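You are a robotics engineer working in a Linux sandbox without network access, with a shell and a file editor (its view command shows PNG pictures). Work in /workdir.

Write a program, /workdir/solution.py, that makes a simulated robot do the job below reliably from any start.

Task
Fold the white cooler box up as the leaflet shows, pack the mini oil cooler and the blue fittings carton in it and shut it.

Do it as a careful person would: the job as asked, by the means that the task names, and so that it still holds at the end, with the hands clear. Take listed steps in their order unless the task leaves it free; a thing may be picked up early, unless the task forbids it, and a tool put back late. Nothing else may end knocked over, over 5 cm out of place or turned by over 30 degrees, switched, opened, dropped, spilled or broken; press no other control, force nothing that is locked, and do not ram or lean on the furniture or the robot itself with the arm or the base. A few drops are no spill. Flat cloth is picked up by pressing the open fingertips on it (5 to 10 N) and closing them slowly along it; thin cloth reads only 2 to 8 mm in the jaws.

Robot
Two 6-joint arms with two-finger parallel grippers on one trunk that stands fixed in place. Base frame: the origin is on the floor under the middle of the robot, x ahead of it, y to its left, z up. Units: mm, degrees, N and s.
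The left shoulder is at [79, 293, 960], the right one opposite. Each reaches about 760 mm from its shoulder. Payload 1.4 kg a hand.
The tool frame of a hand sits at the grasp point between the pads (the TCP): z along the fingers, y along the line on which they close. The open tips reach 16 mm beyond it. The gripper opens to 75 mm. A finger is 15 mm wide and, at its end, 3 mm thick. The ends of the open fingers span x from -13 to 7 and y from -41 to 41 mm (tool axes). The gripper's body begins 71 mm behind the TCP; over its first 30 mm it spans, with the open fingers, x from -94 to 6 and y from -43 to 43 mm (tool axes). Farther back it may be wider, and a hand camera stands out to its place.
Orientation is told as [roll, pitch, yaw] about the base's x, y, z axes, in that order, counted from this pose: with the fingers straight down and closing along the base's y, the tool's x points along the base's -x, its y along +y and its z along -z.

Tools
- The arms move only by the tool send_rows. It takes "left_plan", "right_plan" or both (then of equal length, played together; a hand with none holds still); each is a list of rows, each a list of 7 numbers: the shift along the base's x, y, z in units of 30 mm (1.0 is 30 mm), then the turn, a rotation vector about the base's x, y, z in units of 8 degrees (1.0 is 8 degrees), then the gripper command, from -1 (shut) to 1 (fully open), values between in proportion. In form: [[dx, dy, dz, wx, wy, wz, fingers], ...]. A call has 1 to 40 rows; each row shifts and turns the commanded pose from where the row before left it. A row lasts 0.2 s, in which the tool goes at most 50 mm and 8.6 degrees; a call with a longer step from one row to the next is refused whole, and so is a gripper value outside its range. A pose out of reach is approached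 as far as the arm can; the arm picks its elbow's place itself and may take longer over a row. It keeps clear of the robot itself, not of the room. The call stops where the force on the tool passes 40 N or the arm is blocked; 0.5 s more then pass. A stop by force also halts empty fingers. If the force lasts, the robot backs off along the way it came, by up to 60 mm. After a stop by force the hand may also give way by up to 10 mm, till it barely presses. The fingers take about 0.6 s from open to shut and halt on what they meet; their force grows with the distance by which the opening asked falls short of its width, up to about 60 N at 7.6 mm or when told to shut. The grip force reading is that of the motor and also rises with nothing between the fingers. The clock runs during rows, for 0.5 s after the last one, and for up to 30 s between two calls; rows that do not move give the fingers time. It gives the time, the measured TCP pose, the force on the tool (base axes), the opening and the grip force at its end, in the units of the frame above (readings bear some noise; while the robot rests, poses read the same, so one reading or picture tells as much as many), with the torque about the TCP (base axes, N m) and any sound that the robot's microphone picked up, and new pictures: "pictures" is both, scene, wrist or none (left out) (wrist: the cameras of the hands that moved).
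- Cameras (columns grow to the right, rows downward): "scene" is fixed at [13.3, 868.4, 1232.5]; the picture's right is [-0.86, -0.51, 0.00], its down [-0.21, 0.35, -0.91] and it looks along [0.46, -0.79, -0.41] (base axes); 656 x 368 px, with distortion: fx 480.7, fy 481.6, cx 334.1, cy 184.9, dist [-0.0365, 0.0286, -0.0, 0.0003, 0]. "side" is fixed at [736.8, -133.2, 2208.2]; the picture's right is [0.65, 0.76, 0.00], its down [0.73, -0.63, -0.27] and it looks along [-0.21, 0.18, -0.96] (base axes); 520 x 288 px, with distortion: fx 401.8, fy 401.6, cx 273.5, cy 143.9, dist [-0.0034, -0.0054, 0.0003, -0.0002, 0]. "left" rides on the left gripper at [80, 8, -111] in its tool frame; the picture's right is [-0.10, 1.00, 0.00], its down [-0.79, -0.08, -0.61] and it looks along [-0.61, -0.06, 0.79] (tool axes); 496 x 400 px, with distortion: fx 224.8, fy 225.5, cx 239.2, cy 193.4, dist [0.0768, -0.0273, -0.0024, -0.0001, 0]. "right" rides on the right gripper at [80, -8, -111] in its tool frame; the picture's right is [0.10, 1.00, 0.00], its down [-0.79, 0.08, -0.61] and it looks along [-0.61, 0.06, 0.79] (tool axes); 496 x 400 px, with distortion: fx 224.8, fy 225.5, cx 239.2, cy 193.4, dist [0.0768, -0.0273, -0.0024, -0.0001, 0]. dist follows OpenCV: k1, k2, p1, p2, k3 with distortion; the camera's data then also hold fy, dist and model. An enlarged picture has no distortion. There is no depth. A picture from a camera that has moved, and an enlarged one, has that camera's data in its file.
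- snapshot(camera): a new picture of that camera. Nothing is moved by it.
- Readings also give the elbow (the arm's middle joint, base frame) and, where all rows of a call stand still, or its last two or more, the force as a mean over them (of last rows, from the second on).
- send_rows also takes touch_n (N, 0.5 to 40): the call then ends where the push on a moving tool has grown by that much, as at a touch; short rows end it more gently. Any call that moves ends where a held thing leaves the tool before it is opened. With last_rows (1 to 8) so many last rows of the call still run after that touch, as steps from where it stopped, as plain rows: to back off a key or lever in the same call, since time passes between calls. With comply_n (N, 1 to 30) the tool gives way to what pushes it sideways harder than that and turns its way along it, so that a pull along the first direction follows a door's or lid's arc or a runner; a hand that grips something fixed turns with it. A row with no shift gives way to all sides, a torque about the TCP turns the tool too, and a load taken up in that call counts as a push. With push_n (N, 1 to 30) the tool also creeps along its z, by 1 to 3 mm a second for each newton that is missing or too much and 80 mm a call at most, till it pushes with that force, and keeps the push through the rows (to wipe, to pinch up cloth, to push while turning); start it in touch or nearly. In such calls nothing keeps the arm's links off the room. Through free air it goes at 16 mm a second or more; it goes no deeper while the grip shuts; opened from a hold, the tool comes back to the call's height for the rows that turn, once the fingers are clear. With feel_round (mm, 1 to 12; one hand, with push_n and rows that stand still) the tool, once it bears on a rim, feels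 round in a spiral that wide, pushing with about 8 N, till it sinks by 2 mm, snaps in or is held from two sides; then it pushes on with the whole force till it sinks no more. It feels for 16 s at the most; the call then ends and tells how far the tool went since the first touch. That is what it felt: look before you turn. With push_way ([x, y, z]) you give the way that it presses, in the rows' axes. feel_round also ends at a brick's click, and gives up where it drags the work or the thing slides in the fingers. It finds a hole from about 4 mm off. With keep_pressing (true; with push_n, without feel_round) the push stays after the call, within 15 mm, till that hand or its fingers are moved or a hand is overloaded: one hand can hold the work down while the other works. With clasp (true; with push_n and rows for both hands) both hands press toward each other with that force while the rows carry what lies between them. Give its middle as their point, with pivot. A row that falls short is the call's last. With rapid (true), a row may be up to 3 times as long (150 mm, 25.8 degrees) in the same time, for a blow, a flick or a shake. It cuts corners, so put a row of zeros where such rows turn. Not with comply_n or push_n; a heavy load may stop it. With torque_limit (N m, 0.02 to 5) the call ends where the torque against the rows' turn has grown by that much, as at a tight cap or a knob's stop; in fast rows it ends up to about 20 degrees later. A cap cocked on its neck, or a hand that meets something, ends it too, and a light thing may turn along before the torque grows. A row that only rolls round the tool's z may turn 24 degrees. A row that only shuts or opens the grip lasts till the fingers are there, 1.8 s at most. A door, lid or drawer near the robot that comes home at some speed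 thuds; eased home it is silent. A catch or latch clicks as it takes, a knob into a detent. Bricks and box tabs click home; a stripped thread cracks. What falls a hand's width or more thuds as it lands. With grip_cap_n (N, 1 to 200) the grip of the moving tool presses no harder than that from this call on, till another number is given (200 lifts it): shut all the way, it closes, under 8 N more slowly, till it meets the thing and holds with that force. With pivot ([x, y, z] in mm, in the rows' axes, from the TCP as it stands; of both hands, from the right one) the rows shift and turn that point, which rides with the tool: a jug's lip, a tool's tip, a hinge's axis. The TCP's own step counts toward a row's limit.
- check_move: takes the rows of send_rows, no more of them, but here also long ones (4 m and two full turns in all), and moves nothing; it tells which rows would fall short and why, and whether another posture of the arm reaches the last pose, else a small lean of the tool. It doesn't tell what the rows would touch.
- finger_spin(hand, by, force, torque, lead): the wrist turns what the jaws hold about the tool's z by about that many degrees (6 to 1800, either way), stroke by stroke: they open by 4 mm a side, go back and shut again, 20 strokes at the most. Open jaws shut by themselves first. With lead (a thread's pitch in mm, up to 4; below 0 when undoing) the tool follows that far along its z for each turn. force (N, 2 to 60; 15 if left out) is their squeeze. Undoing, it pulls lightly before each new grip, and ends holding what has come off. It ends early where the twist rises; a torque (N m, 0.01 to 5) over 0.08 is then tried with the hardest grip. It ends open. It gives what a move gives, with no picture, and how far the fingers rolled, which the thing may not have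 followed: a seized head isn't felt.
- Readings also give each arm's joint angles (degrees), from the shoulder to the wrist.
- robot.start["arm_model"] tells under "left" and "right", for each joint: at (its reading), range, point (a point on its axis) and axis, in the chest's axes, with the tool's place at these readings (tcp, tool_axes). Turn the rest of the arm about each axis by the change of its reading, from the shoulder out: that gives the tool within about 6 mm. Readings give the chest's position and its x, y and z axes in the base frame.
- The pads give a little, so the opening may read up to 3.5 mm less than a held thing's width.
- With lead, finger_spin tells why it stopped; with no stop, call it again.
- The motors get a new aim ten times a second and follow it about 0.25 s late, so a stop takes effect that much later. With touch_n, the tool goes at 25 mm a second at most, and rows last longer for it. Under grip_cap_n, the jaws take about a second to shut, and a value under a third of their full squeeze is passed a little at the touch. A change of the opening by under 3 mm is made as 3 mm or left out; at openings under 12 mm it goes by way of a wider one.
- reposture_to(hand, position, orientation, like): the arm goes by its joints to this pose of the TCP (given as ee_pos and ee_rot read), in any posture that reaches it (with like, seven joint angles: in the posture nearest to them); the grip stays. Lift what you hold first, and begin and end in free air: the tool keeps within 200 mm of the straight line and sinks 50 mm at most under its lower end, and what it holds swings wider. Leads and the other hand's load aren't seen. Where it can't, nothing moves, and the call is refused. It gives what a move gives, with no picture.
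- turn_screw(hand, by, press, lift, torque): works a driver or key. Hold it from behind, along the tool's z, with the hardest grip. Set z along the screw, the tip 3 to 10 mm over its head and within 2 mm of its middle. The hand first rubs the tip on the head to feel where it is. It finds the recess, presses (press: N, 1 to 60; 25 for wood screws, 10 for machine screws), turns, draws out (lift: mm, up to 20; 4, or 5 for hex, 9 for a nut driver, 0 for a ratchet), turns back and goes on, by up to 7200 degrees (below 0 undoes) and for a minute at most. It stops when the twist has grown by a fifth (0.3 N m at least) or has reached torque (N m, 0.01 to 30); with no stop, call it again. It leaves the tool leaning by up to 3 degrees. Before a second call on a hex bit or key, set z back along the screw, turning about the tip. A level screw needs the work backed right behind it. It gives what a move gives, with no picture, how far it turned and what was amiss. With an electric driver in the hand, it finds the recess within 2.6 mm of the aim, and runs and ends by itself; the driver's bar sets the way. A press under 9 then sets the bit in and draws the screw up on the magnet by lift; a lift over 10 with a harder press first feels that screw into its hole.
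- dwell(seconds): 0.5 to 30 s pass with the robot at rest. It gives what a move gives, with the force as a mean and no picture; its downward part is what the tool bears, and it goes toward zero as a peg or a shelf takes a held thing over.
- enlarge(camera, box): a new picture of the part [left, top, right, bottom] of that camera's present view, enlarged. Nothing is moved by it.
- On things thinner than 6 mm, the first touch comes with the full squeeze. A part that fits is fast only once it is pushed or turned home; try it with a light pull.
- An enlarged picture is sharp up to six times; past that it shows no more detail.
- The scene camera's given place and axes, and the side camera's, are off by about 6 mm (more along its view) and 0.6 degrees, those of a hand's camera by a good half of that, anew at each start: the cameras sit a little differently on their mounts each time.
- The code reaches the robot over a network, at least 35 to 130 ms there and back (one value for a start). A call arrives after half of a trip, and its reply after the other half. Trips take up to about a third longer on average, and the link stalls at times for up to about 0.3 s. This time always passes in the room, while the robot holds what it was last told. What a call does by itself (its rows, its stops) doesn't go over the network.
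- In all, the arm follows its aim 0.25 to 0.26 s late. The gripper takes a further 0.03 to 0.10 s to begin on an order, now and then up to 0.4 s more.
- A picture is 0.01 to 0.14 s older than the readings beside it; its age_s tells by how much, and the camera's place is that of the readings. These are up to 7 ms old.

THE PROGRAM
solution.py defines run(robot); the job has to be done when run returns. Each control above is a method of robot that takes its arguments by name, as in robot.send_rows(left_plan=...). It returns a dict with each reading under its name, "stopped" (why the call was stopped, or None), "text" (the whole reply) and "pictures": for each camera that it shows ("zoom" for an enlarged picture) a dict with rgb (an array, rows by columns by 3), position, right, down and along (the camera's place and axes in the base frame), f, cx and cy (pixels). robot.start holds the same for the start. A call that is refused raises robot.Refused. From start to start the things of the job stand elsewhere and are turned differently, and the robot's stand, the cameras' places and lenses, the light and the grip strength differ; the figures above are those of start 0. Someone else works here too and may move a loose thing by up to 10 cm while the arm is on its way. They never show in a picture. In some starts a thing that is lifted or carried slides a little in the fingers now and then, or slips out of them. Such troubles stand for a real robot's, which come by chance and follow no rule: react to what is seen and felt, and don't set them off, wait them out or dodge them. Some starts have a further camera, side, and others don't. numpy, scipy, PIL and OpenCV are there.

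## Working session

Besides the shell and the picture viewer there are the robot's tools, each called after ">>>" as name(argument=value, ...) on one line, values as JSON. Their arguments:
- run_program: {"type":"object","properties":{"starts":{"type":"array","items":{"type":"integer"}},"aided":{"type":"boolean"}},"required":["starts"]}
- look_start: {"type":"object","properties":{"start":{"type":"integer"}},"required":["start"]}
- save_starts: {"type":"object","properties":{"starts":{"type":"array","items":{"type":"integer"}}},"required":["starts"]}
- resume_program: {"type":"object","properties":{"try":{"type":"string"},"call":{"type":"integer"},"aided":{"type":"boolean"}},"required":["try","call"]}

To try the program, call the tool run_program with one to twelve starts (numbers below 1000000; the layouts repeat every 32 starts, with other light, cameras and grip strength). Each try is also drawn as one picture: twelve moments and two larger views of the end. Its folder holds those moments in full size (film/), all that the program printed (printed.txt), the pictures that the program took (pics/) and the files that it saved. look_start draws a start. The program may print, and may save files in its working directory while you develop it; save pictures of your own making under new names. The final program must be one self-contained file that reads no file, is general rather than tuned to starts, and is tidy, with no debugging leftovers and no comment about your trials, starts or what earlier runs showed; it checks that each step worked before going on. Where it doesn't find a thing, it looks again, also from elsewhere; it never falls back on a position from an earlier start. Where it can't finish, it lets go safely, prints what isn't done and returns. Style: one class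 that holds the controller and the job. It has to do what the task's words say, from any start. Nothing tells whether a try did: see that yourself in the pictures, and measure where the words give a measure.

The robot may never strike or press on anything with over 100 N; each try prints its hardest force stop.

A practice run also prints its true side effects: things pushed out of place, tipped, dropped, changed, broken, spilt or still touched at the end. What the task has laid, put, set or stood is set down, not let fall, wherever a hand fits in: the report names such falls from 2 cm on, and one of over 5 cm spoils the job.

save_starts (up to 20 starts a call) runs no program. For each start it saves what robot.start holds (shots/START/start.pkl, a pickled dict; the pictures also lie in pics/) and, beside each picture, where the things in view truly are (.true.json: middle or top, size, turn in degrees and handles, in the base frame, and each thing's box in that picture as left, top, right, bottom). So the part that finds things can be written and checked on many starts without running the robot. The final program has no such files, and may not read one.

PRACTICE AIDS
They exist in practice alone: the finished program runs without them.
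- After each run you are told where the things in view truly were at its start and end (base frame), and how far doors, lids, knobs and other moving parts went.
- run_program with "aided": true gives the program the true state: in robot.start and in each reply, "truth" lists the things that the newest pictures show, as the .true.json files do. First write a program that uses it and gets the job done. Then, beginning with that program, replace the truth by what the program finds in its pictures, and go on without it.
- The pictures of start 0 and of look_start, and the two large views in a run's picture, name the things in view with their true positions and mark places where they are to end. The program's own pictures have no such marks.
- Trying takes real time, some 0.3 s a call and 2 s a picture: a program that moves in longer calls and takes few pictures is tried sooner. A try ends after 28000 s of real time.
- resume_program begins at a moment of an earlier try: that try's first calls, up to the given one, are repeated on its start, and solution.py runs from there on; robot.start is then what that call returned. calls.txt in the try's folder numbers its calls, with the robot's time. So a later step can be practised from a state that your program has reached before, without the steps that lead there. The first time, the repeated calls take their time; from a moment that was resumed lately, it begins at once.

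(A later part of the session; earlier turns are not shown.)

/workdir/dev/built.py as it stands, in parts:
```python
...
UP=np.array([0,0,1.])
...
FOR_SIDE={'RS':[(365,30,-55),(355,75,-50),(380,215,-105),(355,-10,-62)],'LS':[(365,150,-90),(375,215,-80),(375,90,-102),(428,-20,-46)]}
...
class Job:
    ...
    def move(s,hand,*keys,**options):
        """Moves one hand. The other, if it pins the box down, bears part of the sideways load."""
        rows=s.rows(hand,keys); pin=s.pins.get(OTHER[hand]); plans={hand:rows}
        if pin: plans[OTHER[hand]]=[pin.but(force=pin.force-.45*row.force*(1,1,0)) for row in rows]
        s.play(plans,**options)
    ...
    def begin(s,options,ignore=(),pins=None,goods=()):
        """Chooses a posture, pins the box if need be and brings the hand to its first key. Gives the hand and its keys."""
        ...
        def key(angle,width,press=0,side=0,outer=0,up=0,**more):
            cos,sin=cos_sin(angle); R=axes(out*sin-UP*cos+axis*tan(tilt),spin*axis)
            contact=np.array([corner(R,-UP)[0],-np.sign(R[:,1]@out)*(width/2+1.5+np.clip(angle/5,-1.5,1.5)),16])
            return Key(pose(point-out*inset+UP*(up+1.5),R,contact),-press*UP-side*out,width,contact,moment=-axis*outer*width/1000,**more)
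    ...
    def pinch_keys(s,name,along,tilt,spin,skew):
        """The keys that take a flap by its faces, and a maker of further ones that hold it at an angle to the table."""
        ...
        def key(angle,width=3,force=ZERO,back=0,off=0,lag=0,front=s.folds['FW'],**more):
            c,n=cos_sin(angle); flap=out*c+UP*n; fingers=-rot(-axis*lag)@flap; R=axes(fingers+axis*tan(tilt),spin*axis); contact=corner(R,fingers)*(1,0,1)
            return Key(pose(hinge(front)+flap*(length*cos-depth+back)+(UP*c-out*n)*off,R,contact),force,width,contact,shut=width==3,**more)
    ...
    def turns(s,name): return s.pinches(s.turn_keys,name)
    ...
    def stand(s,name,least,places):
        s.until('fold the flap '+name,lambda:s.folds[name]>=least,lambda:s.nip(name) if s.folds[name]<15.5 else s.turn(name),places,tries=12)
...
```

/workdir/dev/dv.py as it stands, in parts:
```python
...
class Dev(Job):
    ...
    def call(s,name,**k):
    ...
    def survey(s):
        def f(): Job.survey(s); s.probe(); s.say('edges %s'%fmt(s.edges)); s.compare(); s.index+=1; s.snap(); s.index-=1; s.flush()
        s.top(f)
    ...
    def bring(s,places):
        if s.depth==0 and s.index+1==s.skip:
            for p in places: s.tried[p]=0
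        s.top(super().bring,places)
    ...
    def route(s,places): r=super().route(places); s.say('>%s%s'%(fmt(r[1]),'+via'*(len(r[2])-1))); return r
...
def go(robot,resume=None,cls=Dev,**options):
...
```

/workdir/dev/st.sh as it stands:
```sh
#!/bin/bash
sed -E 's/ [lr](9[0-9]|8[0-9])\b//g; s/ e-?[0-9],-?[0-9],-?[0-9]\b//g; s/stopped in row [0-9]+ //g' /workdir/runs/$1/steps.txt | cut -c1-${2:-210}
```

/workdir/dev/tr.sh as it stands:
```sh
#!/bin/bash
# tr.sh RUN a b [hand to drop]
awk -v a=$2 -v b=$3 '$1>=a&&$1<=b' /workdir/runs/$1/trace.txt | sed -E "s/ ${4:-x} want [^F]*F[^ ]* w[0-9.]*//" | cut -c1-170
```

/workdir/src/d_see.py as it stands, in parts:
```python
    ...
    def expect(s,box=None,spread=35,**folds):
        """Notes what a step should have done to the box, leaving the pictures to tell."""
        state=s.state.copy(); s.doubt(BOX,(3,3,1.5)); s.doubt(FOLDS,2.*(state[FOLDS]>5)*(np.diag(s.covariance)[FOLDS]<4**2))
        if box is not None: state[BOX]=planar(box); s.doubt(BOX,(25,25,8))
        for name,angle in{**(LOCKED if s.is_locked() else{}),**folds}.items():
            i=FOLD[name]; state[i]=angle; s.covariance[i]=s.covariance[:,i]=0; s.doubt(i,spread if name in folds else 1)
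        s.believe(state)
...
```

```bash
cd /workdir; for n in 3 6 8 9; do echo "== $n"; dev/st.sh 078_start$n 170 | sed -E 's/ B[0-9]+,-?[0-9]+,-?[0-9]+( e[-0-9,]+)?//'; done | cut -c1-150
```

```text
== 3
 ffl1 ffr1 mini@471,-151,753,165,0 blue@305,-159,753,-102,0 edges 245,-295 [16 t14]
 >380,215,-105 >365,150,-90 >365,150,-90 slid to 365,150,-90 [25 t34]
 nipLS:L(0,0,-1,50) LS26+0 [36 t53]
 turnLS:L(0,12,-1,15) LS83-2 [53 t81]
 >380,215,-105 carry:L(LS,20,0,-1) l75 [64 t94]
 nipRS:L(0,0,1,50) STOP72((left hand): the held thing left) TROUBLE((left hand): the held ) l0! RS20-1 [78 t112]
 turnRS:L(0,-12,1,15) RS84-2 [95 t141]
 >352,35,9 shiftmin:R(0,-1,0,24) mini@471,-151,753,165,0 mini@497,-225,753,178,0 [115 t166]
 shiftblu:R(0,-1,0,24) r0! blue@305,-159,753,-102,0 r46 blue@320,-242,753,177,0 [133 t191]
 carry:R(RS,20,30,-1) [146 t208]
 earRF:R(-24,1,0,152) r76 RF87-0 [166 t241]
 earLF:R(0,-1,28,152) LF88-0 [185 t277]
 earLB:R(0,-1,0,152) r79 LB86+0 [203 t316]
 earRB:L(0,1,0,152) l60 l62 RB86+1 [221 t351]
 nipWT:R(26,-7,1,42) IW11-3 WT6+2 [232 t371]
 hoistWT:R(0,0,1,15,75) FW35+1 [250 t400]
 roll:R(20,0,-1) r76 r66 TROUBLE(the inner wall does not go down) DECIDE(50,38,10) r0! r64 WT47-1 FW52+0 [296 t475]
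 roll:R(0,0,-1) l73 r74 r60 TROUBLE(the inner wall does not go down) DECIDE(90,80,99) r62 IW16+83 WT48+32 FW52+46 [325 t518]
 roll:R(20,12,-1) l66 r70 TROUBLE(the wall is not in the fingers) DECIDE(50,38,25) r77 r0! r77 l75 r70 IW16+8 WT52-8 FW27+0 [357 t578]
 >360,10,8 carry:L(LS,20,0,1) l77 LF87-76 IW16+7 WT52-8 [367 t600]
 >360,10,8 >352,35,9 carry:L(LS,20,0,1) LF87-74 IW16+7 WT52-8 [378 t627]
 >352,35,9 >360,10,8 carry:R(LS,20,0,-1) LF87-74 IW16+7 WT52-8 [390 t658]
 >360,10,8 >352,35,9 carry:R(LS,20,0,-1) LF87-74 IW16+7 WT52-8 [402 t687]
 UNFINISHED Unfinished('lock the front wall')
== 6
 ffl1 ffr0 ffr1 r0! mini@528,-81,753,-8,0 blue@380,-93,753,128,0 edges 200,-205 [18 t17]
 >380,215,-105 >375,215,-80 >375,215,-80 slid to 375,215,-80 [27 t38]
 l70 slid to 375,215,-80 [36 t50]
 nipLS:L(0,0,-1,50) STOP47((left hand): the held thing left) TROUBLE((left hand): the held ) LS18+0 [50 t70]
 turnLS:L(0,12,-1,15) LS84-1 [66 t100]
 >380,215,-105 carry:L(LS,20,0,-1) [80 t116]
 nipRS:L(0,0,1,50) RS25-0 [94 t137]
 turnRS:L(0,-22,1,15) RS84-0 [109 t164]
 >352,35,9 shiftmin:R(24,-1,0,24) mini@528,-81,753,-8,0 mini@588,-128,753,0,0 [128 t190]
 shiftblu:R(24,-1,0,24) blue@380,-93,753,128,0 r0! blue@535,-47,753,179,0 [148 t217]
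 carry:R(RS,20,30,-1) [163 t237]
 earRF:R(-24,1,0,152) r63 RF88-0 [182 t270]
 earLF:R(0,-1,28,152) LF88-0 [200 t308]
 earLB:R(0,-1,0,152) LB88+0 [216 t345]
 earRB:L(0,1,0,152) l70 l66 RB87+0 [237 t383]
 nipWT:R(26,-7,1,42) WT4+4 IW13-6 [252 t407]
 hoistWT:R(0,0,1,15,75) r72 FW38+1 [269 t437]
 roll:R(20,0,-1) r75 HEARD(click, click) DECIDE(90,80,99) FW89-0 LF90+0 WT80-0 LS89-2 IW99+0 RS89+1 [302 t486]
 shiftmin:R(24,-1,0,24) r0! mini@588,-128,753,0,0 r0! mini@340,52,756,12,0 [319 t512]
 shiftblu:R(24,-1,0,24) r0! blue@535,-47,753,179,0 r0! r73 blue@330,-3,756,-170,0 [339 t535]
 >528,70,54 carry:L(RS,20,-15,1) l60 l54 [352 t554]
 nipRW:L(0,0,-1,50) l77 RW26+0 [367 t575]
 turnRW:L(0,12,-1,28) RW95-1 [384 t604]
 nipLW:L(0,0,1,50) LW26-0 [397 t625]
 turnLW:L(-20,0,1,15) l78 l58 LW96-1 [414 t654]
 nipTK:L(0,0,-1,34) l66 TK17+1 [427 t675]
 turnTK:L(30,-12,-1,15) l72 l64 TK53-6 [441 t695]
 >410,50,10 carry:R(LS,-25,-15,-1) r72 r60 r63 [456 t718]
 r62 mini@395,66,756,10,0 blue@383,11,756,-171,0 [457 t718]
 liftTK:L(0,15,-1,0.72) r56 r77 BW26+0 TK46+8 [473 t752]
 r76 mini@395,66,756,10,0 blue@384,12,756,-171,0 TK46+8 [475 t752]
 push:L(0,0,-90,32) l71 l46! tuck:R(0,12,-1) stop:L(0,0,-1) DECIDE(87,80,90) BW87+1 RS90+7 LID95-1 TK84+6 [525 t824]
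 DONE
== 8
 ffl1 ffr1 mini@570,-300,753,-175,0 blue@412,-202,753,175,0 edges 200,-355 [16 t15]
 >365,30,-55 >375,90,-102 >375,90,-102 slid to 375,90,-102 [25 t34]
 nipLS:L(48,0,-1,50) LS25-1 [37 t54]
 turnLS:L(0,12,-1,15) LS83-1 [52 t80]
 >380,215,-105 carry:L(LS,20,0,-1) [62 t92]
 nipRS:L(0,0,1,50) RS26-0 [77 t112]
 turnRS:L(0,-22,1,15) RS84+2 [90 t137]
 >352,35,9+via carry:L(LS,20,0,-1) l79 [102 t152]
 carry:L(LS,20,0,1) [116 t173]
 earRF:R(-12,1,0,152) RF87-0 [137 t208]
 earLF:R(0,-1,28,152) LF88-0 LS83-1 [158 t246]
 earLB:L(-12,-1,28,152) LB88+0 [177 t283]
 earRB:L(0,1,0,152) l37 l33 RB87+0 [195 t317]
 nipWT:R(26,-7,1,42) r70 WT7+1 IW9-2 [210 t340]
 nipWT:R(26,0,1,42) WT8+9 IW24-12 RF79+7 [222 t357]
 hoistWT:R(22,-37,1,15,75) FW40-0 WT8+6 IW22-7 RF87-1 RS81-0 [242 t391]
 roll:R(20,0,-1) r73 r79 DECIDE(50,38,70) r76 r0! r77 FW52+1 WT32+0 IW69-2 RS84+0 [296 t471]
 roll:R(-20,25,-1) l56 r59 TROUBLE(the inner wall does not go down) DECIDE(90,80,99) r67 FW52+45 WT32+48 IW69+30 [325 t511]
 roll:R(0,0,-1) r29! r32! TROUBLE(the wall is not in the fingers) DECIDE(90,80,99) r71 FW28+68 WT32+48 IW69+30 RF86+6 [349 t551]
 roll:R(0,25,-1) l79 r69 r71 TROUBLE(the wall is not in the fingers) DECIDE(90,80,99) r72 FW21+74 WT31+49 IW68+31 [372 t586]
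 roll:R(-20,12,-1) r70 r67 TROUBLE(the wall is not in the fingers) DECIDE(50,38,10) r76 r76 r73 r53! r58 FW20+46 WT31+7 IW68-58 [404 t644]
 roll:R(20,12,-1) l69 r73 r37! DECIDE(90,80,99) r76 FW22+74 WT32+48 IW69+30 [435 t691]
 roll:R(20,0,-1) l79 r78 r43 TROUBLE(the wall is not in the fingers) DECIDE(90,80,99) r72 FW18+78 WT31+49 IW68+31 [459 t726]
 roll:R(-20,0,-1) l72 r76 r75 TROUBLE(the wall is not in the fingers) DECIDE(90,80,99) r64 FW18+78 WT31+49 IW68+31 [481 t767]
 roll:R(-20,25,-1) r63 r62 TROUBLE(the wall is not in the fingers) DECIDE(90,80,99) r64 FW18+78 WT31+50 IW68+31 LF81+1 [507 t808]
 UNFINISHED Unfinished('lock the front wall')
== 9
 ffl1 ffr0 ffr1 mini@491,-57,753,168,0 blue@334,-89,753,156,0 edges 250,-210 [18 t16]
 >380,215,-105 >375,215,-80 >375,215,-80 shiftmin:R(12,-1,0,24) mini@491,-57,753,168,0 mini@519,-123,753,179,0 [37 t48]
 slid to 461,170,-11 [46 t62]
 slid to 416,182,-45 [55 t76]
 slid to 375,215,-80 [64 t90]
 nipLS:L(0,0,-1,50) LS25-1 [75 t110]
 turnLS:L(0,12,-1,15) LS83-1 [90 t137]
 >380,215,-105 carry:L(LS,20,0,-1) [103 t152]
 nipRS:L(0,0,1,50) STOP114((left hand): the force on the to) TROUBLE((left hand): the force) RS22+1 [117 t170]
 turnRS:L(0,-12,1,15) RS84-2 [133 t200]
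 >352,35,9 shiftmin:R(24,-1,0,24) mini@519,-123,753,179,0 STOP145((right hand): the held thing left) TROUBLE((right hand): the held ) mini@514,-112,75
 shiftmin:R(36,-1,0,24) mini@514,-112,753,159,0 mini@598,-124,753,180,0 [162 t240]
 shiftblu:R(0,-1,0,24) r78 blue@334,-89,753,156,0 STOP171((right hand): the held thing left) TROUBLE((right hand): the held ) blue@335,-83,753,154,0 [
 shiftblu:R(12,-1,0,24) blue@335,-83,753,154,0 blue@438,-184,753,180,0 [192 t280]
 carry:R(RS,20,30,-1) r71 [206 t300]
 earRF:R(-24,1,0,152) r70 r63 RF88-0 [223 t335]
 earLF:R(0,-1,28,152) LF88-0 [241 t372]
 earLB:R(0,-1,0,152) r65 r74 LB88+0 [257 t410]
 earRB:L(0,1,0,152) l76 l60 RB86+1 [274 t446]
 nipWT:R(26,-7,1,42) WT8-0 IW6+0 [286 t468]
 nipWT:R(26,0,1,42) WT10+7 IW18-9 RF83+5 [301 t490]
 hoistWT:R(0,0,1,15,75) r73 r70 FW40-0 RF87-1 [321 t524]
 roll:R(20,0,-1) r68 r59 HEARD(click, click) DECIDE(90,80,99) LS89-1 FW90+0 RS89+1 WT78+2 IW100-2 [356 t581]
 shiftmin:R(24,-1,0,24) r0! mini@598,-124,753,180,0 r0! mini@346,56,756,-168,0 [375 t608]
 shiftblu:R(0,-1,0,24) r68 blue@438,-184,753,180,0 r54 STOP387((right hand): the held thing left) TROUBLE((right hand): the held ) r70 blue@431,-187,7
 shiftblu:R(0,-1,0,24) r77 blue@431,-187,753,-179,0 r39 r74 blue@335,3,756,-168,0 LF90-6 [406 t645]
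 >528,70,54 carry:L(RS,20,-15,1) l52 l59 l76 [421 t665]
 nipRW:L(0,0,-1,50) RW26+0 [436 t687]
 turnRW:L(0,12,-1,28) RW96+0 [453 t715]
 nipLW:L(0,0,1,50) LW27-0 [467 t737]
 turnLW:L(0,0,1,28) LW95+0 [480 t762]
 nipTK:L(0,0,1,34) TK16+1 [492 t782]
 turnTK:L(30,-12,-1,15) SHORT495(row 2 (row 2: the arm would meet the robot's body; short by 11.0 mm and 0.0 degrees)) TROUBLE(a row fell short) l77 [
 turnTK:L(30,-12,-1,28) l53 l53 TK52-1 [512 t813]
 >410,50,10 carry:R(LS,20,0,-1) r79 r71 [527 t834]
 r71 blue@393,20,756,-169,0 mini@406,76,756,-170,0 [528 t834]
 liftTK:L(0,15,-1,0.72) r75 l74 BW26+0 TK46+5 [544 t866]
 blue@393,21,756,-170,0 mini@406,76,756,-170,0 [546 t866]
 push:L(0,0,-90,32) r77 tuck:R(0,12,-1) stop:L(0,0,-1) DECIDE(88,93,86) LID95+0 BW87+1 TK83+3 RB90-3 RS90+7 [592 t936]
 DONE
```

```bash
cd /workdir; dev/tr.sh 078_start3 258 296 l | sed -E 's/ B[0-9]+,[0-9]+,[0-9]+ t0//'; echo; dev/tr.sh 078_start8 252 296 l | sed -E 's/ B[0-9]+,[0-9]+,[0-9]+ t0//'
```

```text
259 t417 r want 20,-140,39 at 20,-141,39 F0,-1,-1 w36.9 | 
260 t418 r want 20,-121,54 at 20,-120,53 F-3,1,1 w36.9 | FW41
261 t419 r want 20,-61,71 at 20,-63,67 F-1,2,0 w36.9 | LF91 IW14 WT11 FW90 RF90
262 t420 r want 20,-51,63 at 19,-56,62 F1,4,-4 w36.9 | LF101 IW24 WT22 FW92 RF107
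263 t422 r want 20,-49,54 at 20,-54,59 F1,2,-9 w30.3 | LF102 IW28 WT29 RF111
264 t424 r want 20,-47,45 at 20,-50,51 F2,-0,-10 w30.3 | WT52 RF106
265 t425 r want 20,-46,36 at 20,-49,48 F4,0,-14 w30.3 | IW30 WT60 LS84 RF102
266 t427 r want 20,-71,68 at 21,-72,65 F-2,0,1 w36.6 | LF88 IW15 WT34 FW76 RF88
267 t428 r want 20,-50,62 at 19,-52,60 F1,2,-3 w36.6 | LF94 WT40 FW91 RF93
268 t429 r want 20,-49,54 at 20,-52,54 F2,-0,-7 w30.9 | LF95 IW20 WT52 RF94
269 t431 r want 20,-47,45 at 20,-50,47 F2,0,-8 w30.9 | LF98 IW25 WT67 LS85 RF97 RS86
270 t432 r want 20,-46,36 at 20,-50,46 F3,1,-13 w30.9 | IW29
271 t434 r want 20,-71,68 at 20,-72,66 F-2,-0,1 w37.2 | LF88 IW15 WT53 FW66 LS84 RF88 RS85
272 t435 r want 20,-50,62 at 19,-51,60 F3,2,-1 w37.2 | WT62 FW80
273 t437 r want 20,-49,54 at 20,-54,50 F0,0,-5 w30.6 | IW21 WT77 FW75 LS86
274 t438 r want 20,-47,45 at 20,-53,44 F3,1,-8 w30.6 | LF89 IW23 WT88 LS90 RF89 RS90
275 t440 r want 20,-46,36 at 20,-53,43 F3,1,-14 w30.6 | IW26 WT86
276 t441 r want 20,-47,24 at 20,-52,42 F2,3,-17 w30.3 | LF90 IW30 WT84 RF90
277 t443 r want 20,-49,57 at 20,-51,57 F1,0,0 w42.0 | LF88 IW18 WT65 FW82 LS84 RF89 RS85
278 t444 | 
279 t446 r want 20,-49,111 at 22,-51,110 F-0,0,1 w42.0 | IW14 WT47 FW52
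280 t451 r want -70,-194,239 at -66,-195,239 F-2,-1,-1 w75.0 | 
285 t460 r want -74,-211,239 at -74,-213,239 F0,-1,-1 w75.0 | 
288 t466 r want -59,-214,239 at -58,-212,240 F-1,0,-1 w75.0 | 
291 t470 r want 4,-255,288 at 4,-255,286 F1,-0,0 w75.0 | 
294 t475 r want -31,-340,228 at -31,-340,226 F-1,1,-1 w75.0 | 

252 t407 r want 20,-134,49 at 20,-134,49 F-0,0,1 w37.1 | 
254 t409 r want 20,-134,49 at 20,-133,48 F-1,0,0 w37.1 | 
255 t410 r want 20,-112,59 at 18,-112,58 F-2,1,1 w37.1 | FW48
256 t411 r want 20,-57,69 at 19,-60,66 F1,2,0 w36.9 | FW91 WT12 IW28 LF91 RF92
257 t412 r want 20,-51,64 at 18,-54,61 F3,4,-3 w36.9 | FW92 WT19 IW37 LF103 RF102
258 t414 r want 20,-49,54 at 18,-54,57 F2,1,-7 w31.3 | WT22 IW44
259 t415 r want 20,-47,45 at 18,-52,51 F2,-0,-10 w31.5 | WT34 IW53
260 t416 r want 20,-46,36 at 17,-51,48 F2,2,-15 w31.3 | WT38 IW54
261 t418 r want 20,-71,68 at 19,-71,67 F-1,1,-0 w37.4 | FW77 WT20 IW32 LF88 RF87
262 t420 r want 20,-50,63 at 20,-52,63 F2,2,-3 w37.4 | FW91 WT24 IW34 LF93 RF93
263 t421 r want 20,-49,54 at 19,-50,54 F1,1,-6 w30.8 | WT33 IW46 LF94 RF94
264 t422 r want 20,-47,45 at 20,-50,48 F3,-1,-8 w30.8 | WT40 IW55 LF96 RF96
265 t424 r want 20,-46,36 at 19,-49,46 F2,-0,-11 w30.8 | WT37 IW65 LF95 RF95
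266 t425 r want 20,-71,68 at 20,-70,68 F-2,0,0 w37.1 | FW74 WT22 IW37 LF88 RF87
267 t426 r want 20,-50,63 at 20,-50,63 F1,1,-2 w37.1 | FW91 WT23 IW38 LF92 RF92
268 t428 r want 20,-49,54 at 19,-51,51 F2,-1,-5 w30.6 | FW86 WT36 IW59 LF89 RF89
269 t429 r want 20,-47,45 at 19,-51,45 F1,0,-8 w30.6 | WT41 IW68
270 t431 r want 20,-46,36 at 19,-48,40 F2,1,-10 w30.6 | FW91 WT38 IW80 LF93 RF93 LS83 RS83
271 t433 r want 20,-47,24 at 21,-45,25 F0,-0,-8 w30.3 | FW88 WT36 IW102 LF89 RF89 LS84 RS84
272 t434 r want 20,-61,22 at 21,-54,22 F-0,2,-2 w17.7 | FW89 WT44 IW115 LS86 RS86
273 t436 r want 20,-61,22 at 21,-58,22 F2,3,-1 w8.1 | FW91 WT58 IW122 LS88 RS88
274 t437 r want 20,-62,21 at 21,-59,21 F3,6,-4 w8.7 | WT59 IW120
275 t439 r want 20,-63,20 at 21,-59,20 F3,9,-6 w10.3 | WT60 IW120
276 t440 r want 20,-64,19 at 21,-59,21 F2,9,-7 w12.0 |  B355,36,11 t1
277 t441 r want 20,-62,21 at 22,-57,21 F-5,1,-4 w8.5 | WT58 IW121 BW0
278 t443 r want 20,-62,76 at 18,-60,75 F0,0,0 w31.9 | FW52 WT32 IW69 LF88 RF87 LS84 RS84
279 t445 r want 20,-62,109 at 20,-59,109 F-1,0,1 w31.9 | 
280 t448 r want -76,-194,239 at -76,-192,238 F-2,-1,-0 w75.0 | 
285 t456 r want -81,-192,239 at -83,-191,238 F-1,-0,0 w75.0 | 
288 t462 r want -67,-195,239 at -65,-195,241 F0,0,1 w75.0 | 
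291 t466 r want -4,-237,288 at -3,-238,289 F2,-0,1 w75.0 | 
294 t471 r want -40,-322,228 at -41,-321,224 F1,-1,1 w75.0 | 
```

```bash
cd /workdir; dev/tr.sh 078_start6 280 300 l | sed -E 's/ B[0-9]+,[0-9]+,[0-9]+ t0//'; echo; dev/tr.sh 078_start9 333 354 l | sed -E 's/ B[0-9]+,[0-9]+,[0-9]+ t0//'
```

```text
280 t455 r want 20,-61,71 at 19,-63,67 F-1,2,0 w37.2 | FW91 LF91 WT10 IW18 RF91
281 t456 r want 20,-51,64 at 19,-55,62 F2,5,-6 w37.2 | FW92 LF107 WT21 IW29 RF110
282 t457 r want 20,-49,54 at 19,-54,58 F1,2,-9 w30.5 | LF106 WT30 IW31
283 t459 r want 20,-47,45 at 20,-50,51 F3,1,-9 w30.7 | LF103 WT53 RF107
284 t460 r want 20,-46,36 at 19,-50,49 F3,1,-15 w30.5 | WT56 LS83 IW32 RF106
285 t462 r want 20,-71,68 at 20,-72,67 F-2,0,2 w36.7 | FW75 LF88 WT32 IW17 RF88
286 t463 r want 20,-50,62 at 20,-51,62 F1,2,-2 w36.7 | FW91 LF94 WT38 IW19 RF93
287 t465 r want 20,-49,54 at 20,-50,55 F-0,-0,-6 w31.2 | FW90 WT51 IW25
288 t466 r want 20,-47,45 at 21,-49,48 F2,-0,-8 w31.2 | LF97 WT64 LS85 IW29 RF97 RS85
289 t468 r want 20,-46,36 at 21,-51,36 F0,-1,-7 w31.2 | LF93 WT94 LS90 IW33 RF93 RS90
290 t470 r want 20,-47,24 at 21,-43,13 F1,-0,-5 w28.6 | LF92 WT98 IW51 RF92
291 t472 r want 20,-61,22 at 20,-52,13 F3,3,2 w20.9 | FW89 LF90 WT95 IW64 RF90
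292 t474 r want 20,-61,22 at 20,-57,15 F3,3,2 w8.6 | FW90 WT76 LS89 IW104 RS89
293 t476 r want 20,-62,21 at 21,-57,13 F2,6,-4 w9.1 | WT79 IW101
294 t477 r want 20,-63,20 at 21,-57,14 F3,9,-4 w10.8 | WT80 IW100 B346,29,10 t1
295 t479 r want 20,-62,21 at 21,-57,13 F-3,2,1 w9.1 | 
296 t481 r want 20,-62,76 at 21,-61,76 F1,-0,1 w32.2 | FW89 IW99
297 t484 r want 20,-62,109 at 21,-60,110 F1,1,0 w32.2 | 
298 t486 r want -75,-194,239 at -71,-191,240 F-1,-0,-2 w74.6 | 

333 t548 r want 20,-113,59 at 21,-114,60 F-1,1,1 w37.2 | FW46 IW18
334 t549 r want 20,-58,69 at 20,-62,64 F0,2,0 w36.9 | LF91 FW91 WT14 IW22 RF91
335 t550 r want 20,-51,64 at 20,-57,59 F2,3,-4 w36.9 | LF103 FW92 WT23 IW29 RF103
336 t552 r want 20,-49,54 at 20,-57,56 F2,2,-8 w32.0 | LF105 WT27 IW34 RF106
337 t553 r want 20,-47,45 at 20,-55,53 F2,1,-11 w32.0 | WT37 IW38
338 t555 r want 20,-46,36 at 20,-53,48 F1,2,-15 w32.0 | WT50
339 t557 r want 20,-71,68 at 21,-72,68 F-1,1,0 w38.2 | LF88 FW75 WT27 IW21 RF88
340 t558 r want 20,-50,62 at 20,-52,63 F2,2,-2 w38.2 | LF93 FW91 WT31 IW23 RF93
341 t560 r want 20,-49,54 at 20,-51,54 F3,-0,-6 w31.2 | FW89 WT46 IW33
342 t561 r want 20,-47,45 at 21,-50,49 F2,0,-8 w31.2 | LF96 FW90 WT53 IW38 RF96
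343 t562 r want 20,-46,36 at 21,-51,35 F-0,-1,-8 w31.2 | LS88 LF93 RS88 WT84 IW44 RF93
344 t564 r want 20,-47,24 at 19,-45,11 F2,-2,-4 w30.9 | LS90 LF90 FW88 RS90 WT97 IW52 RF90
345 t566 r want 20,-61,22 at 18,-57,11 F-1,0,-3 w9.1 | LS88 FW90 RS88 WT71 IW109
346 t567 r want 20,-62,21 at 19,-57,10 F5,6,-1 w9.1 | WT74 IW106
347 t568 r want 20,-63,20 at 20,-57,13 F2,8,-4 w9.9 | BW2 WT76 IW104 B350,35,11 t2
348 t570 r want 20,-64,19 at 19,-60,3 F2,6,-4 w17.7 | BW0 WT79 IW101
349 t572 r want 20,-62,21 at 20,-56,7 F-1,2,3 w9.1 | 
350 t574 r want 20,-62,76 at 19,-60,75 F-0,0,1 w31.7 | FW90 IW100
351 t576 r want 20,-62,109 at 20,-60,108 F1,-0,1 w31.7 | 
352 t581 r want -78,-196,239 at -76,-196,243 F-1,-1,-0 w74.6 | 
```

```bash
cd /workdir; cat > dev/e8.py <<'E'
from dv import *
class X(Dev):
    def turn_keys(s,name,**posture):
        over,far,F,cap,wait=s.var; entry,first,key=s.pinch_keys(name,**posture); rest=86; last=over; press=-3*UP
        return [*entry,*(key(angle,force=press) for angle in np.linspace(first,far-4,3)[1:]),key(last,force=-F*UP,lag=last-far,rows=5),
                key(far-8,force=press,rows=3),key(rest,force=press),key(rest,20,rows=2),key(rest,20,back=30)]
    def turn(s,name):
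        s.var={465:[(152,142,26,14,6),(152,142,33,14,6)],446:[(150,138,30,8,6),(145,142,26,50,30)],404:[(154,142,33,25,6),(150,136,33,14,20)]}[s.x0][name=='RS']
        hand,keys=s.begin(*s.turns(name)); s.expect(**{name:86}); s.move(hand,keys[1]); s.move(hand,*keys[2:5],grip_cap_n=50)
        s.move(hand,keys[5],grip_cap_n=s.var[3]); a=s.trace[-1]; s.call('dwell',seconds=s.var[4]); b={k:round(v,1) for k,v in s.tf.items() if abs(v)>1}; s.move(hand,*keys[6:8],grip_cap_n=14); s.move(hand,*keys[8:],grip_cap_n=200)
        s.trace.append('## VAR %s %s\n## peak %s\n## rest %s'%(s.var,a,b,{k:round(v,1) for k,v in s.tf.items() if abs(v)>1}))
    def work(s):
        s.x0=min((465,446,404),key=lambda x:abs(x-s.tb[0])); s.var=(145,142,26,50,6); s.survey()
        for name in sorted(FOR_SIDE,key=lambda name:s.route(FOR_SIDE[name])[0]): s.bring(FOR_SIDE[name]); s.stand(name,78,FOR_SIDE[name])
E
cat > solution.py <<'E'
import sys; sys.path.insert(0,'/workdir/dev')
from e8 import *
def run(robot): go(robot,cls=X,stop=400,rescue=False)
E
```

```text
(no output)
```

>>> run_program(starts=[3,6,8], aided=true)

```text
start 3: the program ran to its end; ended at 140 s after 98 calls; force stops 0; side effects: none; picture: runs/079_start3/film.png
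truly, at the start (base frame, mm): white cooler box middle [465.0, 88.0, 741.0], turned -75.0 degrees; mini oil cooler middle [471.0, -151.0, 753.0], turned 165.0 degrees; white cooler box inside top [466.0, 88.0, 743.0], turned -75.0 degrees; blue fittings carton middle [305.0, -159.0, 753.0], turned -102.0 degrees; white cooler box left front ear middle [341.0, 172.0, 741.0], turned to -0.0 degrees (shut 90.0, open 0.0); white cooler box inner wall middle [324.0, 49.0, 741.0], turned to 0.0 degrees (shut 90.0, open 0.0); white cooler box wall top middle [349.0, 56.0, 741.0], turned to -0.0 degrees (shut 90.0, open 0.0); white cooler box front wall middle [374.0, 63.0, 741.0], turned to -0.0 degrees (shut 90.0, open 0.0); white cooler box left side middle [434.0, 198.0, 741.0], turned to 0.0 degrees (shut 90.0, open 0.0); white cooler box right front ear middle [402.0, -48.0, 741.0], turned to -0.0 degrees (shut 90.0, open 0.0); white cooler box left back ear middle [525.0, 222.0, 741.0], turned to 0.0 degrees (shut 90.0, open 0.0); white cooler box right side middle [495.0, -22.0, 741.0], turned to 0.0 degrees (shut 90.0, open 0.0); white cooler box back wall middle [555.0, 113.0, 741.0], turned to -0.0 degrees (shut 90.0, open 0.0); white cooler box right back ear middle [585.0, 3.0, 741.0], turned to 0.0 degrees (shut 90.0, open 0.0); white cooler box left lid wing middle [616.0, 237.0, 741.0], turned to 0.0 degrees (shut 90.0, open 0.0); white cooler box lid middle [641.0, 136.0, 741.0], turned to 0.0 degrees (shut 90.0, open 0.0)
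truly, at the end (base frame, mm): white cooler box middle [383.0, 201.0, 741.0], turned -107.0 degrees; mini oil cooler middle [471.0, -151.0, 753.0], turned 165.0 degrees; white cooler box inside top [385.0, 200.0, 743.0], turned -107.0 degrees; blue fittings carton middle [305.0, -159.0, 753.0], turned -102.0 degrees; white cooler box right side middle [356.0, 113.0, 764.0], turned to 87.7 degrees (shut 90.0, open 0.0); white cooler box right back ear middle [441.0, 76.0, 763.0], turned to -23.2 degrees (shut 90.0, open 0.0); white cooler box right front ear middle [263.0, 129.0, 764.0], turned to -23.0 degrees (shut 90.0, open 0.0); white cooler box back wall middle [473.0, 173.0, 742.0], turned to 0.0 degrees (shut 90.0, open 0.0); white cooler box front wall middle [293.0, 228.0, 742.0], turned to 0.2 degrees (shut 90.0, open 0.0); white cooler box wall top middle [268.0, 236.0, 742.0], turned to -0.0 degrees (shut 90.0, open 0.0); white cooler box inner wall middle [244.0, 243.0, 742.0], turned to -0.0 degrees (shut 90.0, open 0.0); white cooler box left side middle [410.0, 290.0, 764.0], turned to 85.8 degrees (shut 90.0, open 0.0); white cooler box right lid wing middle [531.0, 47.0, 742.0], turned to 0.3 degrees (shut 90.0, open 0.0); white cooler box left back ear middle [501.0, 268.0, 763.0], turned to -12.3 degrees (shut 90.0, open 0.0); white cooler box lid middle [558.0, 148.0, 742.0], turned to -0.0 degrees (shut 90.0, open 0.0); white cooler box left front ear middle [320.0, 324.0, 764.0], turned to -12.0 degrees (shut 90.0, open 0.0)
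truly, parts that move: white cooler box left front ear turns from 90 (shut) to 0 (open) degrees: -0 at the start, -29.2 to 0.1 on the way, -12 at the end; white cooler box inner wall turns from 90 (shut) to 0 (open) degrees: 0 at the start, 0 to 0 on the way, -0 at the end; white cooler box wall top turns from 90 (shut) to 0 (open) degrees: -0 at the start, -0 to -0 on the way, -0 at the end; white cooler box front wall turns from 90 (shut) to 0 (open) degrees: -0 at the start, -0 to 0.5 on the way, 0.2 at the end; white cooler box left side turns from 90 (shut) to 0 (open) degrees: 0 at the start, 0 to 148.8 on the way, 85.8 at the end; white cooler box right front ear turns from 90 (shut) to 0 (open) degrees: -0 at the start, -49.9 to 0.2 on the way, -23 at the end; white cooler box left back ear turns from 90 (shut) to 0 (open) degrees: 0 at the start, -29.8 to 0.3 on the way, -12.3 at the end; white cooler box right side turns from 90 (shut) to 0 (open) degrees: 0 at the start, -0.1 to 154.8 on the way, 87.7 at the end
 DONE t140 real 242

start 6: the program ran to its end; ended at 186 s after 111 calls; force stops 0; side effects: none; picture: runs/079_start6/film.png
truly, at the start (base frame, mm): white cooler box middle [446.0, 154.0, 741.0], turned -60.0 degrees; mini oil cooler middle [528.0, -81.0, 753.0], turned -8.0 degrees; white cooler box inside top [447.0, 155.0, 743.0], turned -60.0 degrees; blue fittings carton middle [380.0, -93.0, 753.0], turned 128.0 degrees; white cooler box front wall middle [364.0, 107.0, 741.0], turned to -0.0 degrees (shut 90.0, open 0.0); white cooler box left front ear middle [305.0, 204.0, 741.0], turned to -0.0 degrees (shut 90.0, open 0.0); white cooler box wall top middle [342.0, 94.0, 741.0], turned to -0.0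 degrees (shut 90.0, open 0.0); white cooler box left side middle [388.0, 253.0, 741.0], turned to 0.0 degrees (shut 90.0, open 0.0); white cooler box inner wall middle [320.0, 81.0, 741.0], turned to 0.0 degrees (shut 90.0, open 0.0); white cooler box left back ear middle [469.0, 300.0, 741.0], turned to 0.0 degrees (shut 90.0, open 0.0); white cooler box back wall middle [527.0, 202.0, 741.0], turned to -0.0 degrees (shut 90.0, open 0.0); white cooler box right front ear middle [420.0, 7.0, 741.0], turned to -0.0 degrees (shut 90.0, open 0.0); white cooler box right side middle [503.0, 55.0, 741.0], turned to 0.0 degrees (shut 90.0, open 0.0); white cooler box right back ear middle [584.0, 103.0, 741.0], turned to 0.0 degrees (shut 90.0, open 0.0); white cooler box lid middle [604.0, 246.0, 741.0], turned to -0.0 degrees (shut 90.0, open 0.0); white cooler box left lid wing middle [554.0, 338.0, 741.0], turned to 0.0 degrees (shut 90.0, open 0.0)
truly, at the end (base frame, mm): white cooler box middle [380.0, 212.0, 741.0], turned -105.0 degrees; mini oil cooler middle [528.0, -81.0, 753.0], turned -8.0 degrees; white cooler box inside top [382.0, 211.0, 743.0], turned -105.0 degrees; blue fittings carton middle [380.0, -93.0, 753.0], turned 128.0 degrees; white cooler box right side middle [356.0, 121.0, 764.0], turned to 84.9 degrees (shut 90.0, open 0.0); white cooler box right front ear middle [262.0, 146.0, 764.0], turned to -1.0 degrees (shut 90.0, open 0.0); white cooler box right back ear middle [446.0, 97.0, 764.0], turned to -1.0 degrees (shut 90.0, open 0.0); white cooler box front wall middle [289.0, 236.0, 742.0], turned to 0.1 degrees (shut 90.0, open 0.0); white cooler box back wall middle [471.0, 187.0, 742.0], turned to 0.0 degrees (shut 90.0, open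 0.0); white cooler box wall top middle [264.0, 243.0, 742.0], turned to -0.0 degrees (shut 90.0, open 0.0); white cooler box inner wall middle [240.0, 250.0, 742.0], turned to -0.0 degrees (shut 90.0, open 0.0); white cooler box left side middle [405.0, 302.0, 764.0], turned to 83.5 degrees (shut 90.0, open 0.0); white cooler box right lid wing middle [532.0, 63.0, 742.0], turned to 0.2 degrees (shut 90.0, open 0.0); white cooler box left front ear middle [312.0, 330.0, 764.0], turned to -4.5 degrees (shut 90.0, open 0.0); white cooler box left back ear middle [496.0, 280.0, 764.0], turned to -5.0 degrees (shut 90.0, open 0.0); white cooler box lid middle [557.0, 164.0, 742.0], turned to -0.0 degrees (shut 90.0, open 0.0)
truly, parts that move: white cooler box front wall turns from 90 (shut) to 0 (open) degrees: -0 at the start, -0 to 0.4 on the way, 0.1 at the end; white cooler box left front ear turns from 90 (shut) to 0 (open) degrees: -0 at the start, -16.9 to 0.2 on the way, -4.5 at the end; white cooler box wall top turns from 90 (shut) to 0 (open) degrees: -0 at the start, -0 to -0 on the way, -0 at the end; white cooler box left side turns from 90 (shut) to 0 (open) degrees: 0 at the start, 0 to 143.9 on the way, 83.5 at the end; white cooler box inner wall turns from 90 (shut) to 0 (open) degrees: 0 at the start, 0 to 0 on the way, -0 at the end; white cooler box left back ear turns from 90 (shut) to 0 (open) degrees: 0 at the start, -17.3 to 0.3 on the way, -5 at the end; white cooler box back wall turns from 90 (shut) to 0 (open) degrees: -0 at the start, -0 to 0.7 on the way, 0 at the end; white cooler box right front ear turns from 90 (shut) to 0 (open) degrees: -0 at the start, -12.7 to 0.3 on the way, -1 at the end
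 DONE t186 real 318

start 8: the program ran to its end; ended at 156 s after 100 calls; force stops 0; side effects: none; picture: runs/079_start8/film.png
truly, at the start (base frame, mm): white cooler box middle [404.0, 26.0, 741.0], turned -110.0 degrees; mini oil cooler middle [570.0, -300.0, 753.0], turned -175.0 degrees; white cooler box inside top [406.0, 26.0, 743.0], turned -110.0 degrees; blue fittings carton middle [412.0, -202.0, 753.0], turned 175.0 degrees; white cooler box front wall middle [316.0, 59.0, 741.0], turned to -0.0 degrees (shut 90.0, open 0.0); white cooler box wall top middle [292.0, 67.0, 741.0], turned to -0.0 degrees (shut 90.0, open 0.0); white cooler box inner wall middle [268.0, 76.0, 741.0], turned to 0.0 degrees (shut 90.0, open 0.0); white cooler box left front ear middle [353.0, 166.0, 741.0], turned to -0.0 degrees (shut 90.0, open 0.0); white cooler box right front ear middle [274.0, -48.0, 741.0], turned to -0.0 degrees (shut 90.0, open 0.0); white cooler box left side middle [444.0, 133.0, 741.0], turned to 0.0 degrees (shut 90.0, open 0.0); white cooler box right side middle [365.0, -81.0, 741.0], turned to 0.0 degrees (shut 90.0, open 0.0); white cooler box back wall middle [493.0, -6.0, 741.0], turned to -0.0 degrees (shut 90.0, open 0.0); white cooler box left back ear middle [532.0, 101.0, 741.0], turned to 0.0 degrees (shut 90.0, open 0.0); white cooler box right back ear middle [453.0, -113.0, 741.0], turned to 0.0 degrees (shut 90.0, open 0.0); white cooler box lid middle [577.0, -37.0, 741.0], turned to 0.0 degrees (shut 90.0, open 0.0); white cooler box left lid wing middle [615.0, 60.0, 741.0], turned to 0.0 degrees (shut 90.0, open 0.0)
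truly, at the end (base frame, mm): white cooler box middle [380.0, 212.0, 741.0], turned -105.0 degrees; mini oil cooler middle [570.0, -300.0, 753.0], turned -175.0 degrees; white cooler box inside top [381.0, 212.0, 743.0], turned -105.0 degrees; blue fittings carton middle [412.0, -202.0, 753.0], turned 175.0 degrees; white cooler box right side middle [356.0, 123.0, 764.0], turned to 87.0 degrees (shut 90.0, open 0.0); white cooler box right back ear middle [444.0, 94.0, 764.0], turned to -10.6 degrees (shut 90.0, open 0.0); white cooler box right front ear middle [261.0, 143.0, 764.0], turned to -10.4 degrees (shut 90.0, open 0.0); white cooler box back wall middle [471.0, 188.0, 742.0], turned to 0.0 degrees (shut 90.0, open 0.0); white cooler box front wall middle [289.0, 237.0, 742.0], turned to 0.1 degrees (shut 90.0, open 0.0); white cooler box wall top middle [264.0, 244.0, 742.0], turned to -0.0 degrees (shut 90.0, open 0.0); white cooler box inner wall middle [239.0, 250.0, 742.0], turned to -0.0 degrees (shut 90.0, open 0.0); white cooler box left side middle [404.0, 303.0, 764.0], turned to 82.3 degrees (shut 90.0, open 0.0); white cooler box right lid wing middle [532.0, 63.0, 742.0], turned to 0.2 degrees (shut 90.0, open 0.0); white cooler box left back ear middle [495.0, 279.0, 764.0], turned to -1.1 degrees (shut 90.0, open 0.0); white cooler box left front ear middle [311.0, 329.0, 764.0], turned to -0.9 degrees (shut 90.0, open 0.0); white cooler box lid middle [557.0, 164.0, 742.0], turned to -0.0 degrees (shut 90.0, open 0.0)
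truly, parts that move: white cooler box front wall turns from 90 (shut) to 0 (open) degrees: -0 at the start, -0 to 0.5 on the way, 0.1 at the end; white cooler box wall top turns from 90 (shut) to 0 (open) degrees: -0 at the start, -0 to -0 on the way, -0 at the end; white cooler box inner wall turns from 90 (shut) to 0 (open) degrees: 0 at the start, 0 to 0 on the way, -0 at the end; white cooler box left front ear turns from 90 (shut) to 0 (open) degrees: -0 at the start, -13.9 to 0.2 on the way, -0.9 at the end; white cooler box right front ear turns from 90 (shut) to 0 (open) degrees: -0 at the start, -24.4 to 0.4 on the way, -10.4 at the end; white cooler box left side turns from 90 (shut) to 0 (open) degrees: 0 at the start, -0.1 to 143.1 on the way, 82.3 at the end; white cooler box right side turns from 90 (shut) to 0 (open) degrees: 0 at the start, 0 to 146.6 on the way, 87 at the end; white cooler box back wall turns from 90 (shut) to 0 (open) degrees: -0 at the start, -0.2 to 0.2 on the way, 0 at the end
 DONE t156 real 260
```

```bash
cd /workdir; for n in 3 6 8; do echo "== $n"; grep -h "VAR\|peak\|rest\|STOP\|CRASH" runs/079_start$n/trace.txt | cut -c1-190; done
```

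```text
== 3
32 STOPTEXT time: 47.1 | left_ee_pos: [368.4, 221.5, 762.0] | left_ee_rot: [47.2, -0.2, 3.2] | left_wrist_force: [0.0, 0.9, -0.1] | left_moment: [0.05, 0.06, -0.04] | left_width: 0.0 | left_
##  nipLS:L(0,0,-1,50) l95 l97 STOP32(stopped in row 15 (left hand): the held thing left) TROUBLE(stopped in row 15 (left hand): the held ) l94 B380,133,-88 e-3,0,1 LS21+1 [35 t50]
## VAR (152, 142, 26, 14, 6) 47 t68 l want -69,-0,12 at -60,6,14 F-0,0,-27 w2.7 | LF-10 LS142 LB-10 B385,131,-89 t0
## peak {'LF': -29.2, 'LS': 148.8, 'LB': -29.8}
## rest {'LF': -12.1, 'LS': 87.1, 'LB': -12.4}
## VAR (152, 142, 33, 14, 6) 88 t128 l want 68,-0,13 at 63,4,13 F-1,1,-30 w3.0 | RF-16 RS145 RB-16 B387,206,-106 t0
## peak {'LF': -12.0, 'LS': 85.8, 'RF': -49.9, 'LB': -12.4, 'RS': 154.8, 'RB': -50.3}
## rest {'LF': -12.0, 'LS': 85.8, 'RF': -23.0, 'LB': -12.3, 'RS': 87.7, 'RB': -23.2}
== 6
47 STOPTEXT time: 67.2 | left_ee_pos: [355.9, 295.5, 765.6] | left_ee_rot: [48.3, 2.7, 10.3] | left_wrist_force: [0.9, -0.5, 0.0] | left_moment: [0.07, 0.06, 0.01] | left_width: 2.4 | left_g
##  nipLS:L(0,0,-1,50) l90 l99 STOP47(stopped in row 15 (left hand): the held thing left) TROUBLE(stopped in row 15 (left hand): the held ) l99 B378,207,-81 e3,4,1 LS20+1 [50 t70]
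## VAR (150, 138, 30, 8, 6) 61 t88 l want -68,-0,14 at -71,4,7 F3,3,-23 w3.8 | LF-9 LS141 LB-9 B381,205,-81 t0
## peak {'LF': -16.9, 'LS': 143.9, 'LB': -17.3}
## rest {'LF': -4.6, 'LS': 84.7, 'LB': -5.0}
## VAR (145, 142, 26, 50, 30) 101 t151 l want 72,0,13 at 66,4,12 F0,2,-27 w2.2 | RF-8 RS141 RB-8 B383,215,-105 t0
## peak {'LF': -4.5, 'LS': 83.5, 'LB': -5.0, 'RF': -12.7, 'RS': 142.2, 'RB': -13.0}
## rest {'LF': -4.5, 'LS': 83.5, 'LB': -5.0, 'RS': 84.9}
== 8
36 STOPTEXT time: 50.7 | left_ee_pos: [348.7, 181.5, 775.0] | left_ee_rot: [50.4, 2.7, -12.9] | left_wrist_force: [0.2, -0.3, -0.1] | left_moment: [0.04, 0.05, -0.02] | left_width: 0.3 | lef
##  nipLS:L(48,0,-1,50) l97 l98 STOP36(stopped in row 15 (left hand): the held thing left) TROUBLE(stopped in row 15 (left hand): the held ) l97 B383,86,-100 e3,-0,-0 LS22+0 [39 t53]
## VAR (154, 142, 33, 25, 6) 49 t71 l want -71,-0,10 at -64,2,12 F-1,3,-27 w2.5 | LF-9 LS142 LB-9 B384,82,-101 t0
## peak {'LF': -13.9, 'LS': 143.1, 'LB': -14.2}
## rest {'LS': 84.2, 'LB': -1.2}
## VAR (150, 136, 33, 14, 20) 90 t131 l want 71,-0,12 at 66,-2,9 F-1,0,-30 w3.5 | RF-4 RS139 RB-4 B383,216,-104 t0
## peak {'RF': -24.4, 'LS': 82.3, 'RS': 146.6, 'LB': -1.1, 'RB': -24.9}
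## rest {'RF': -10.4, 'LS': 82.3, 'RS': 87.0, 'LB': -1.1, 'RB': -10.6}
```

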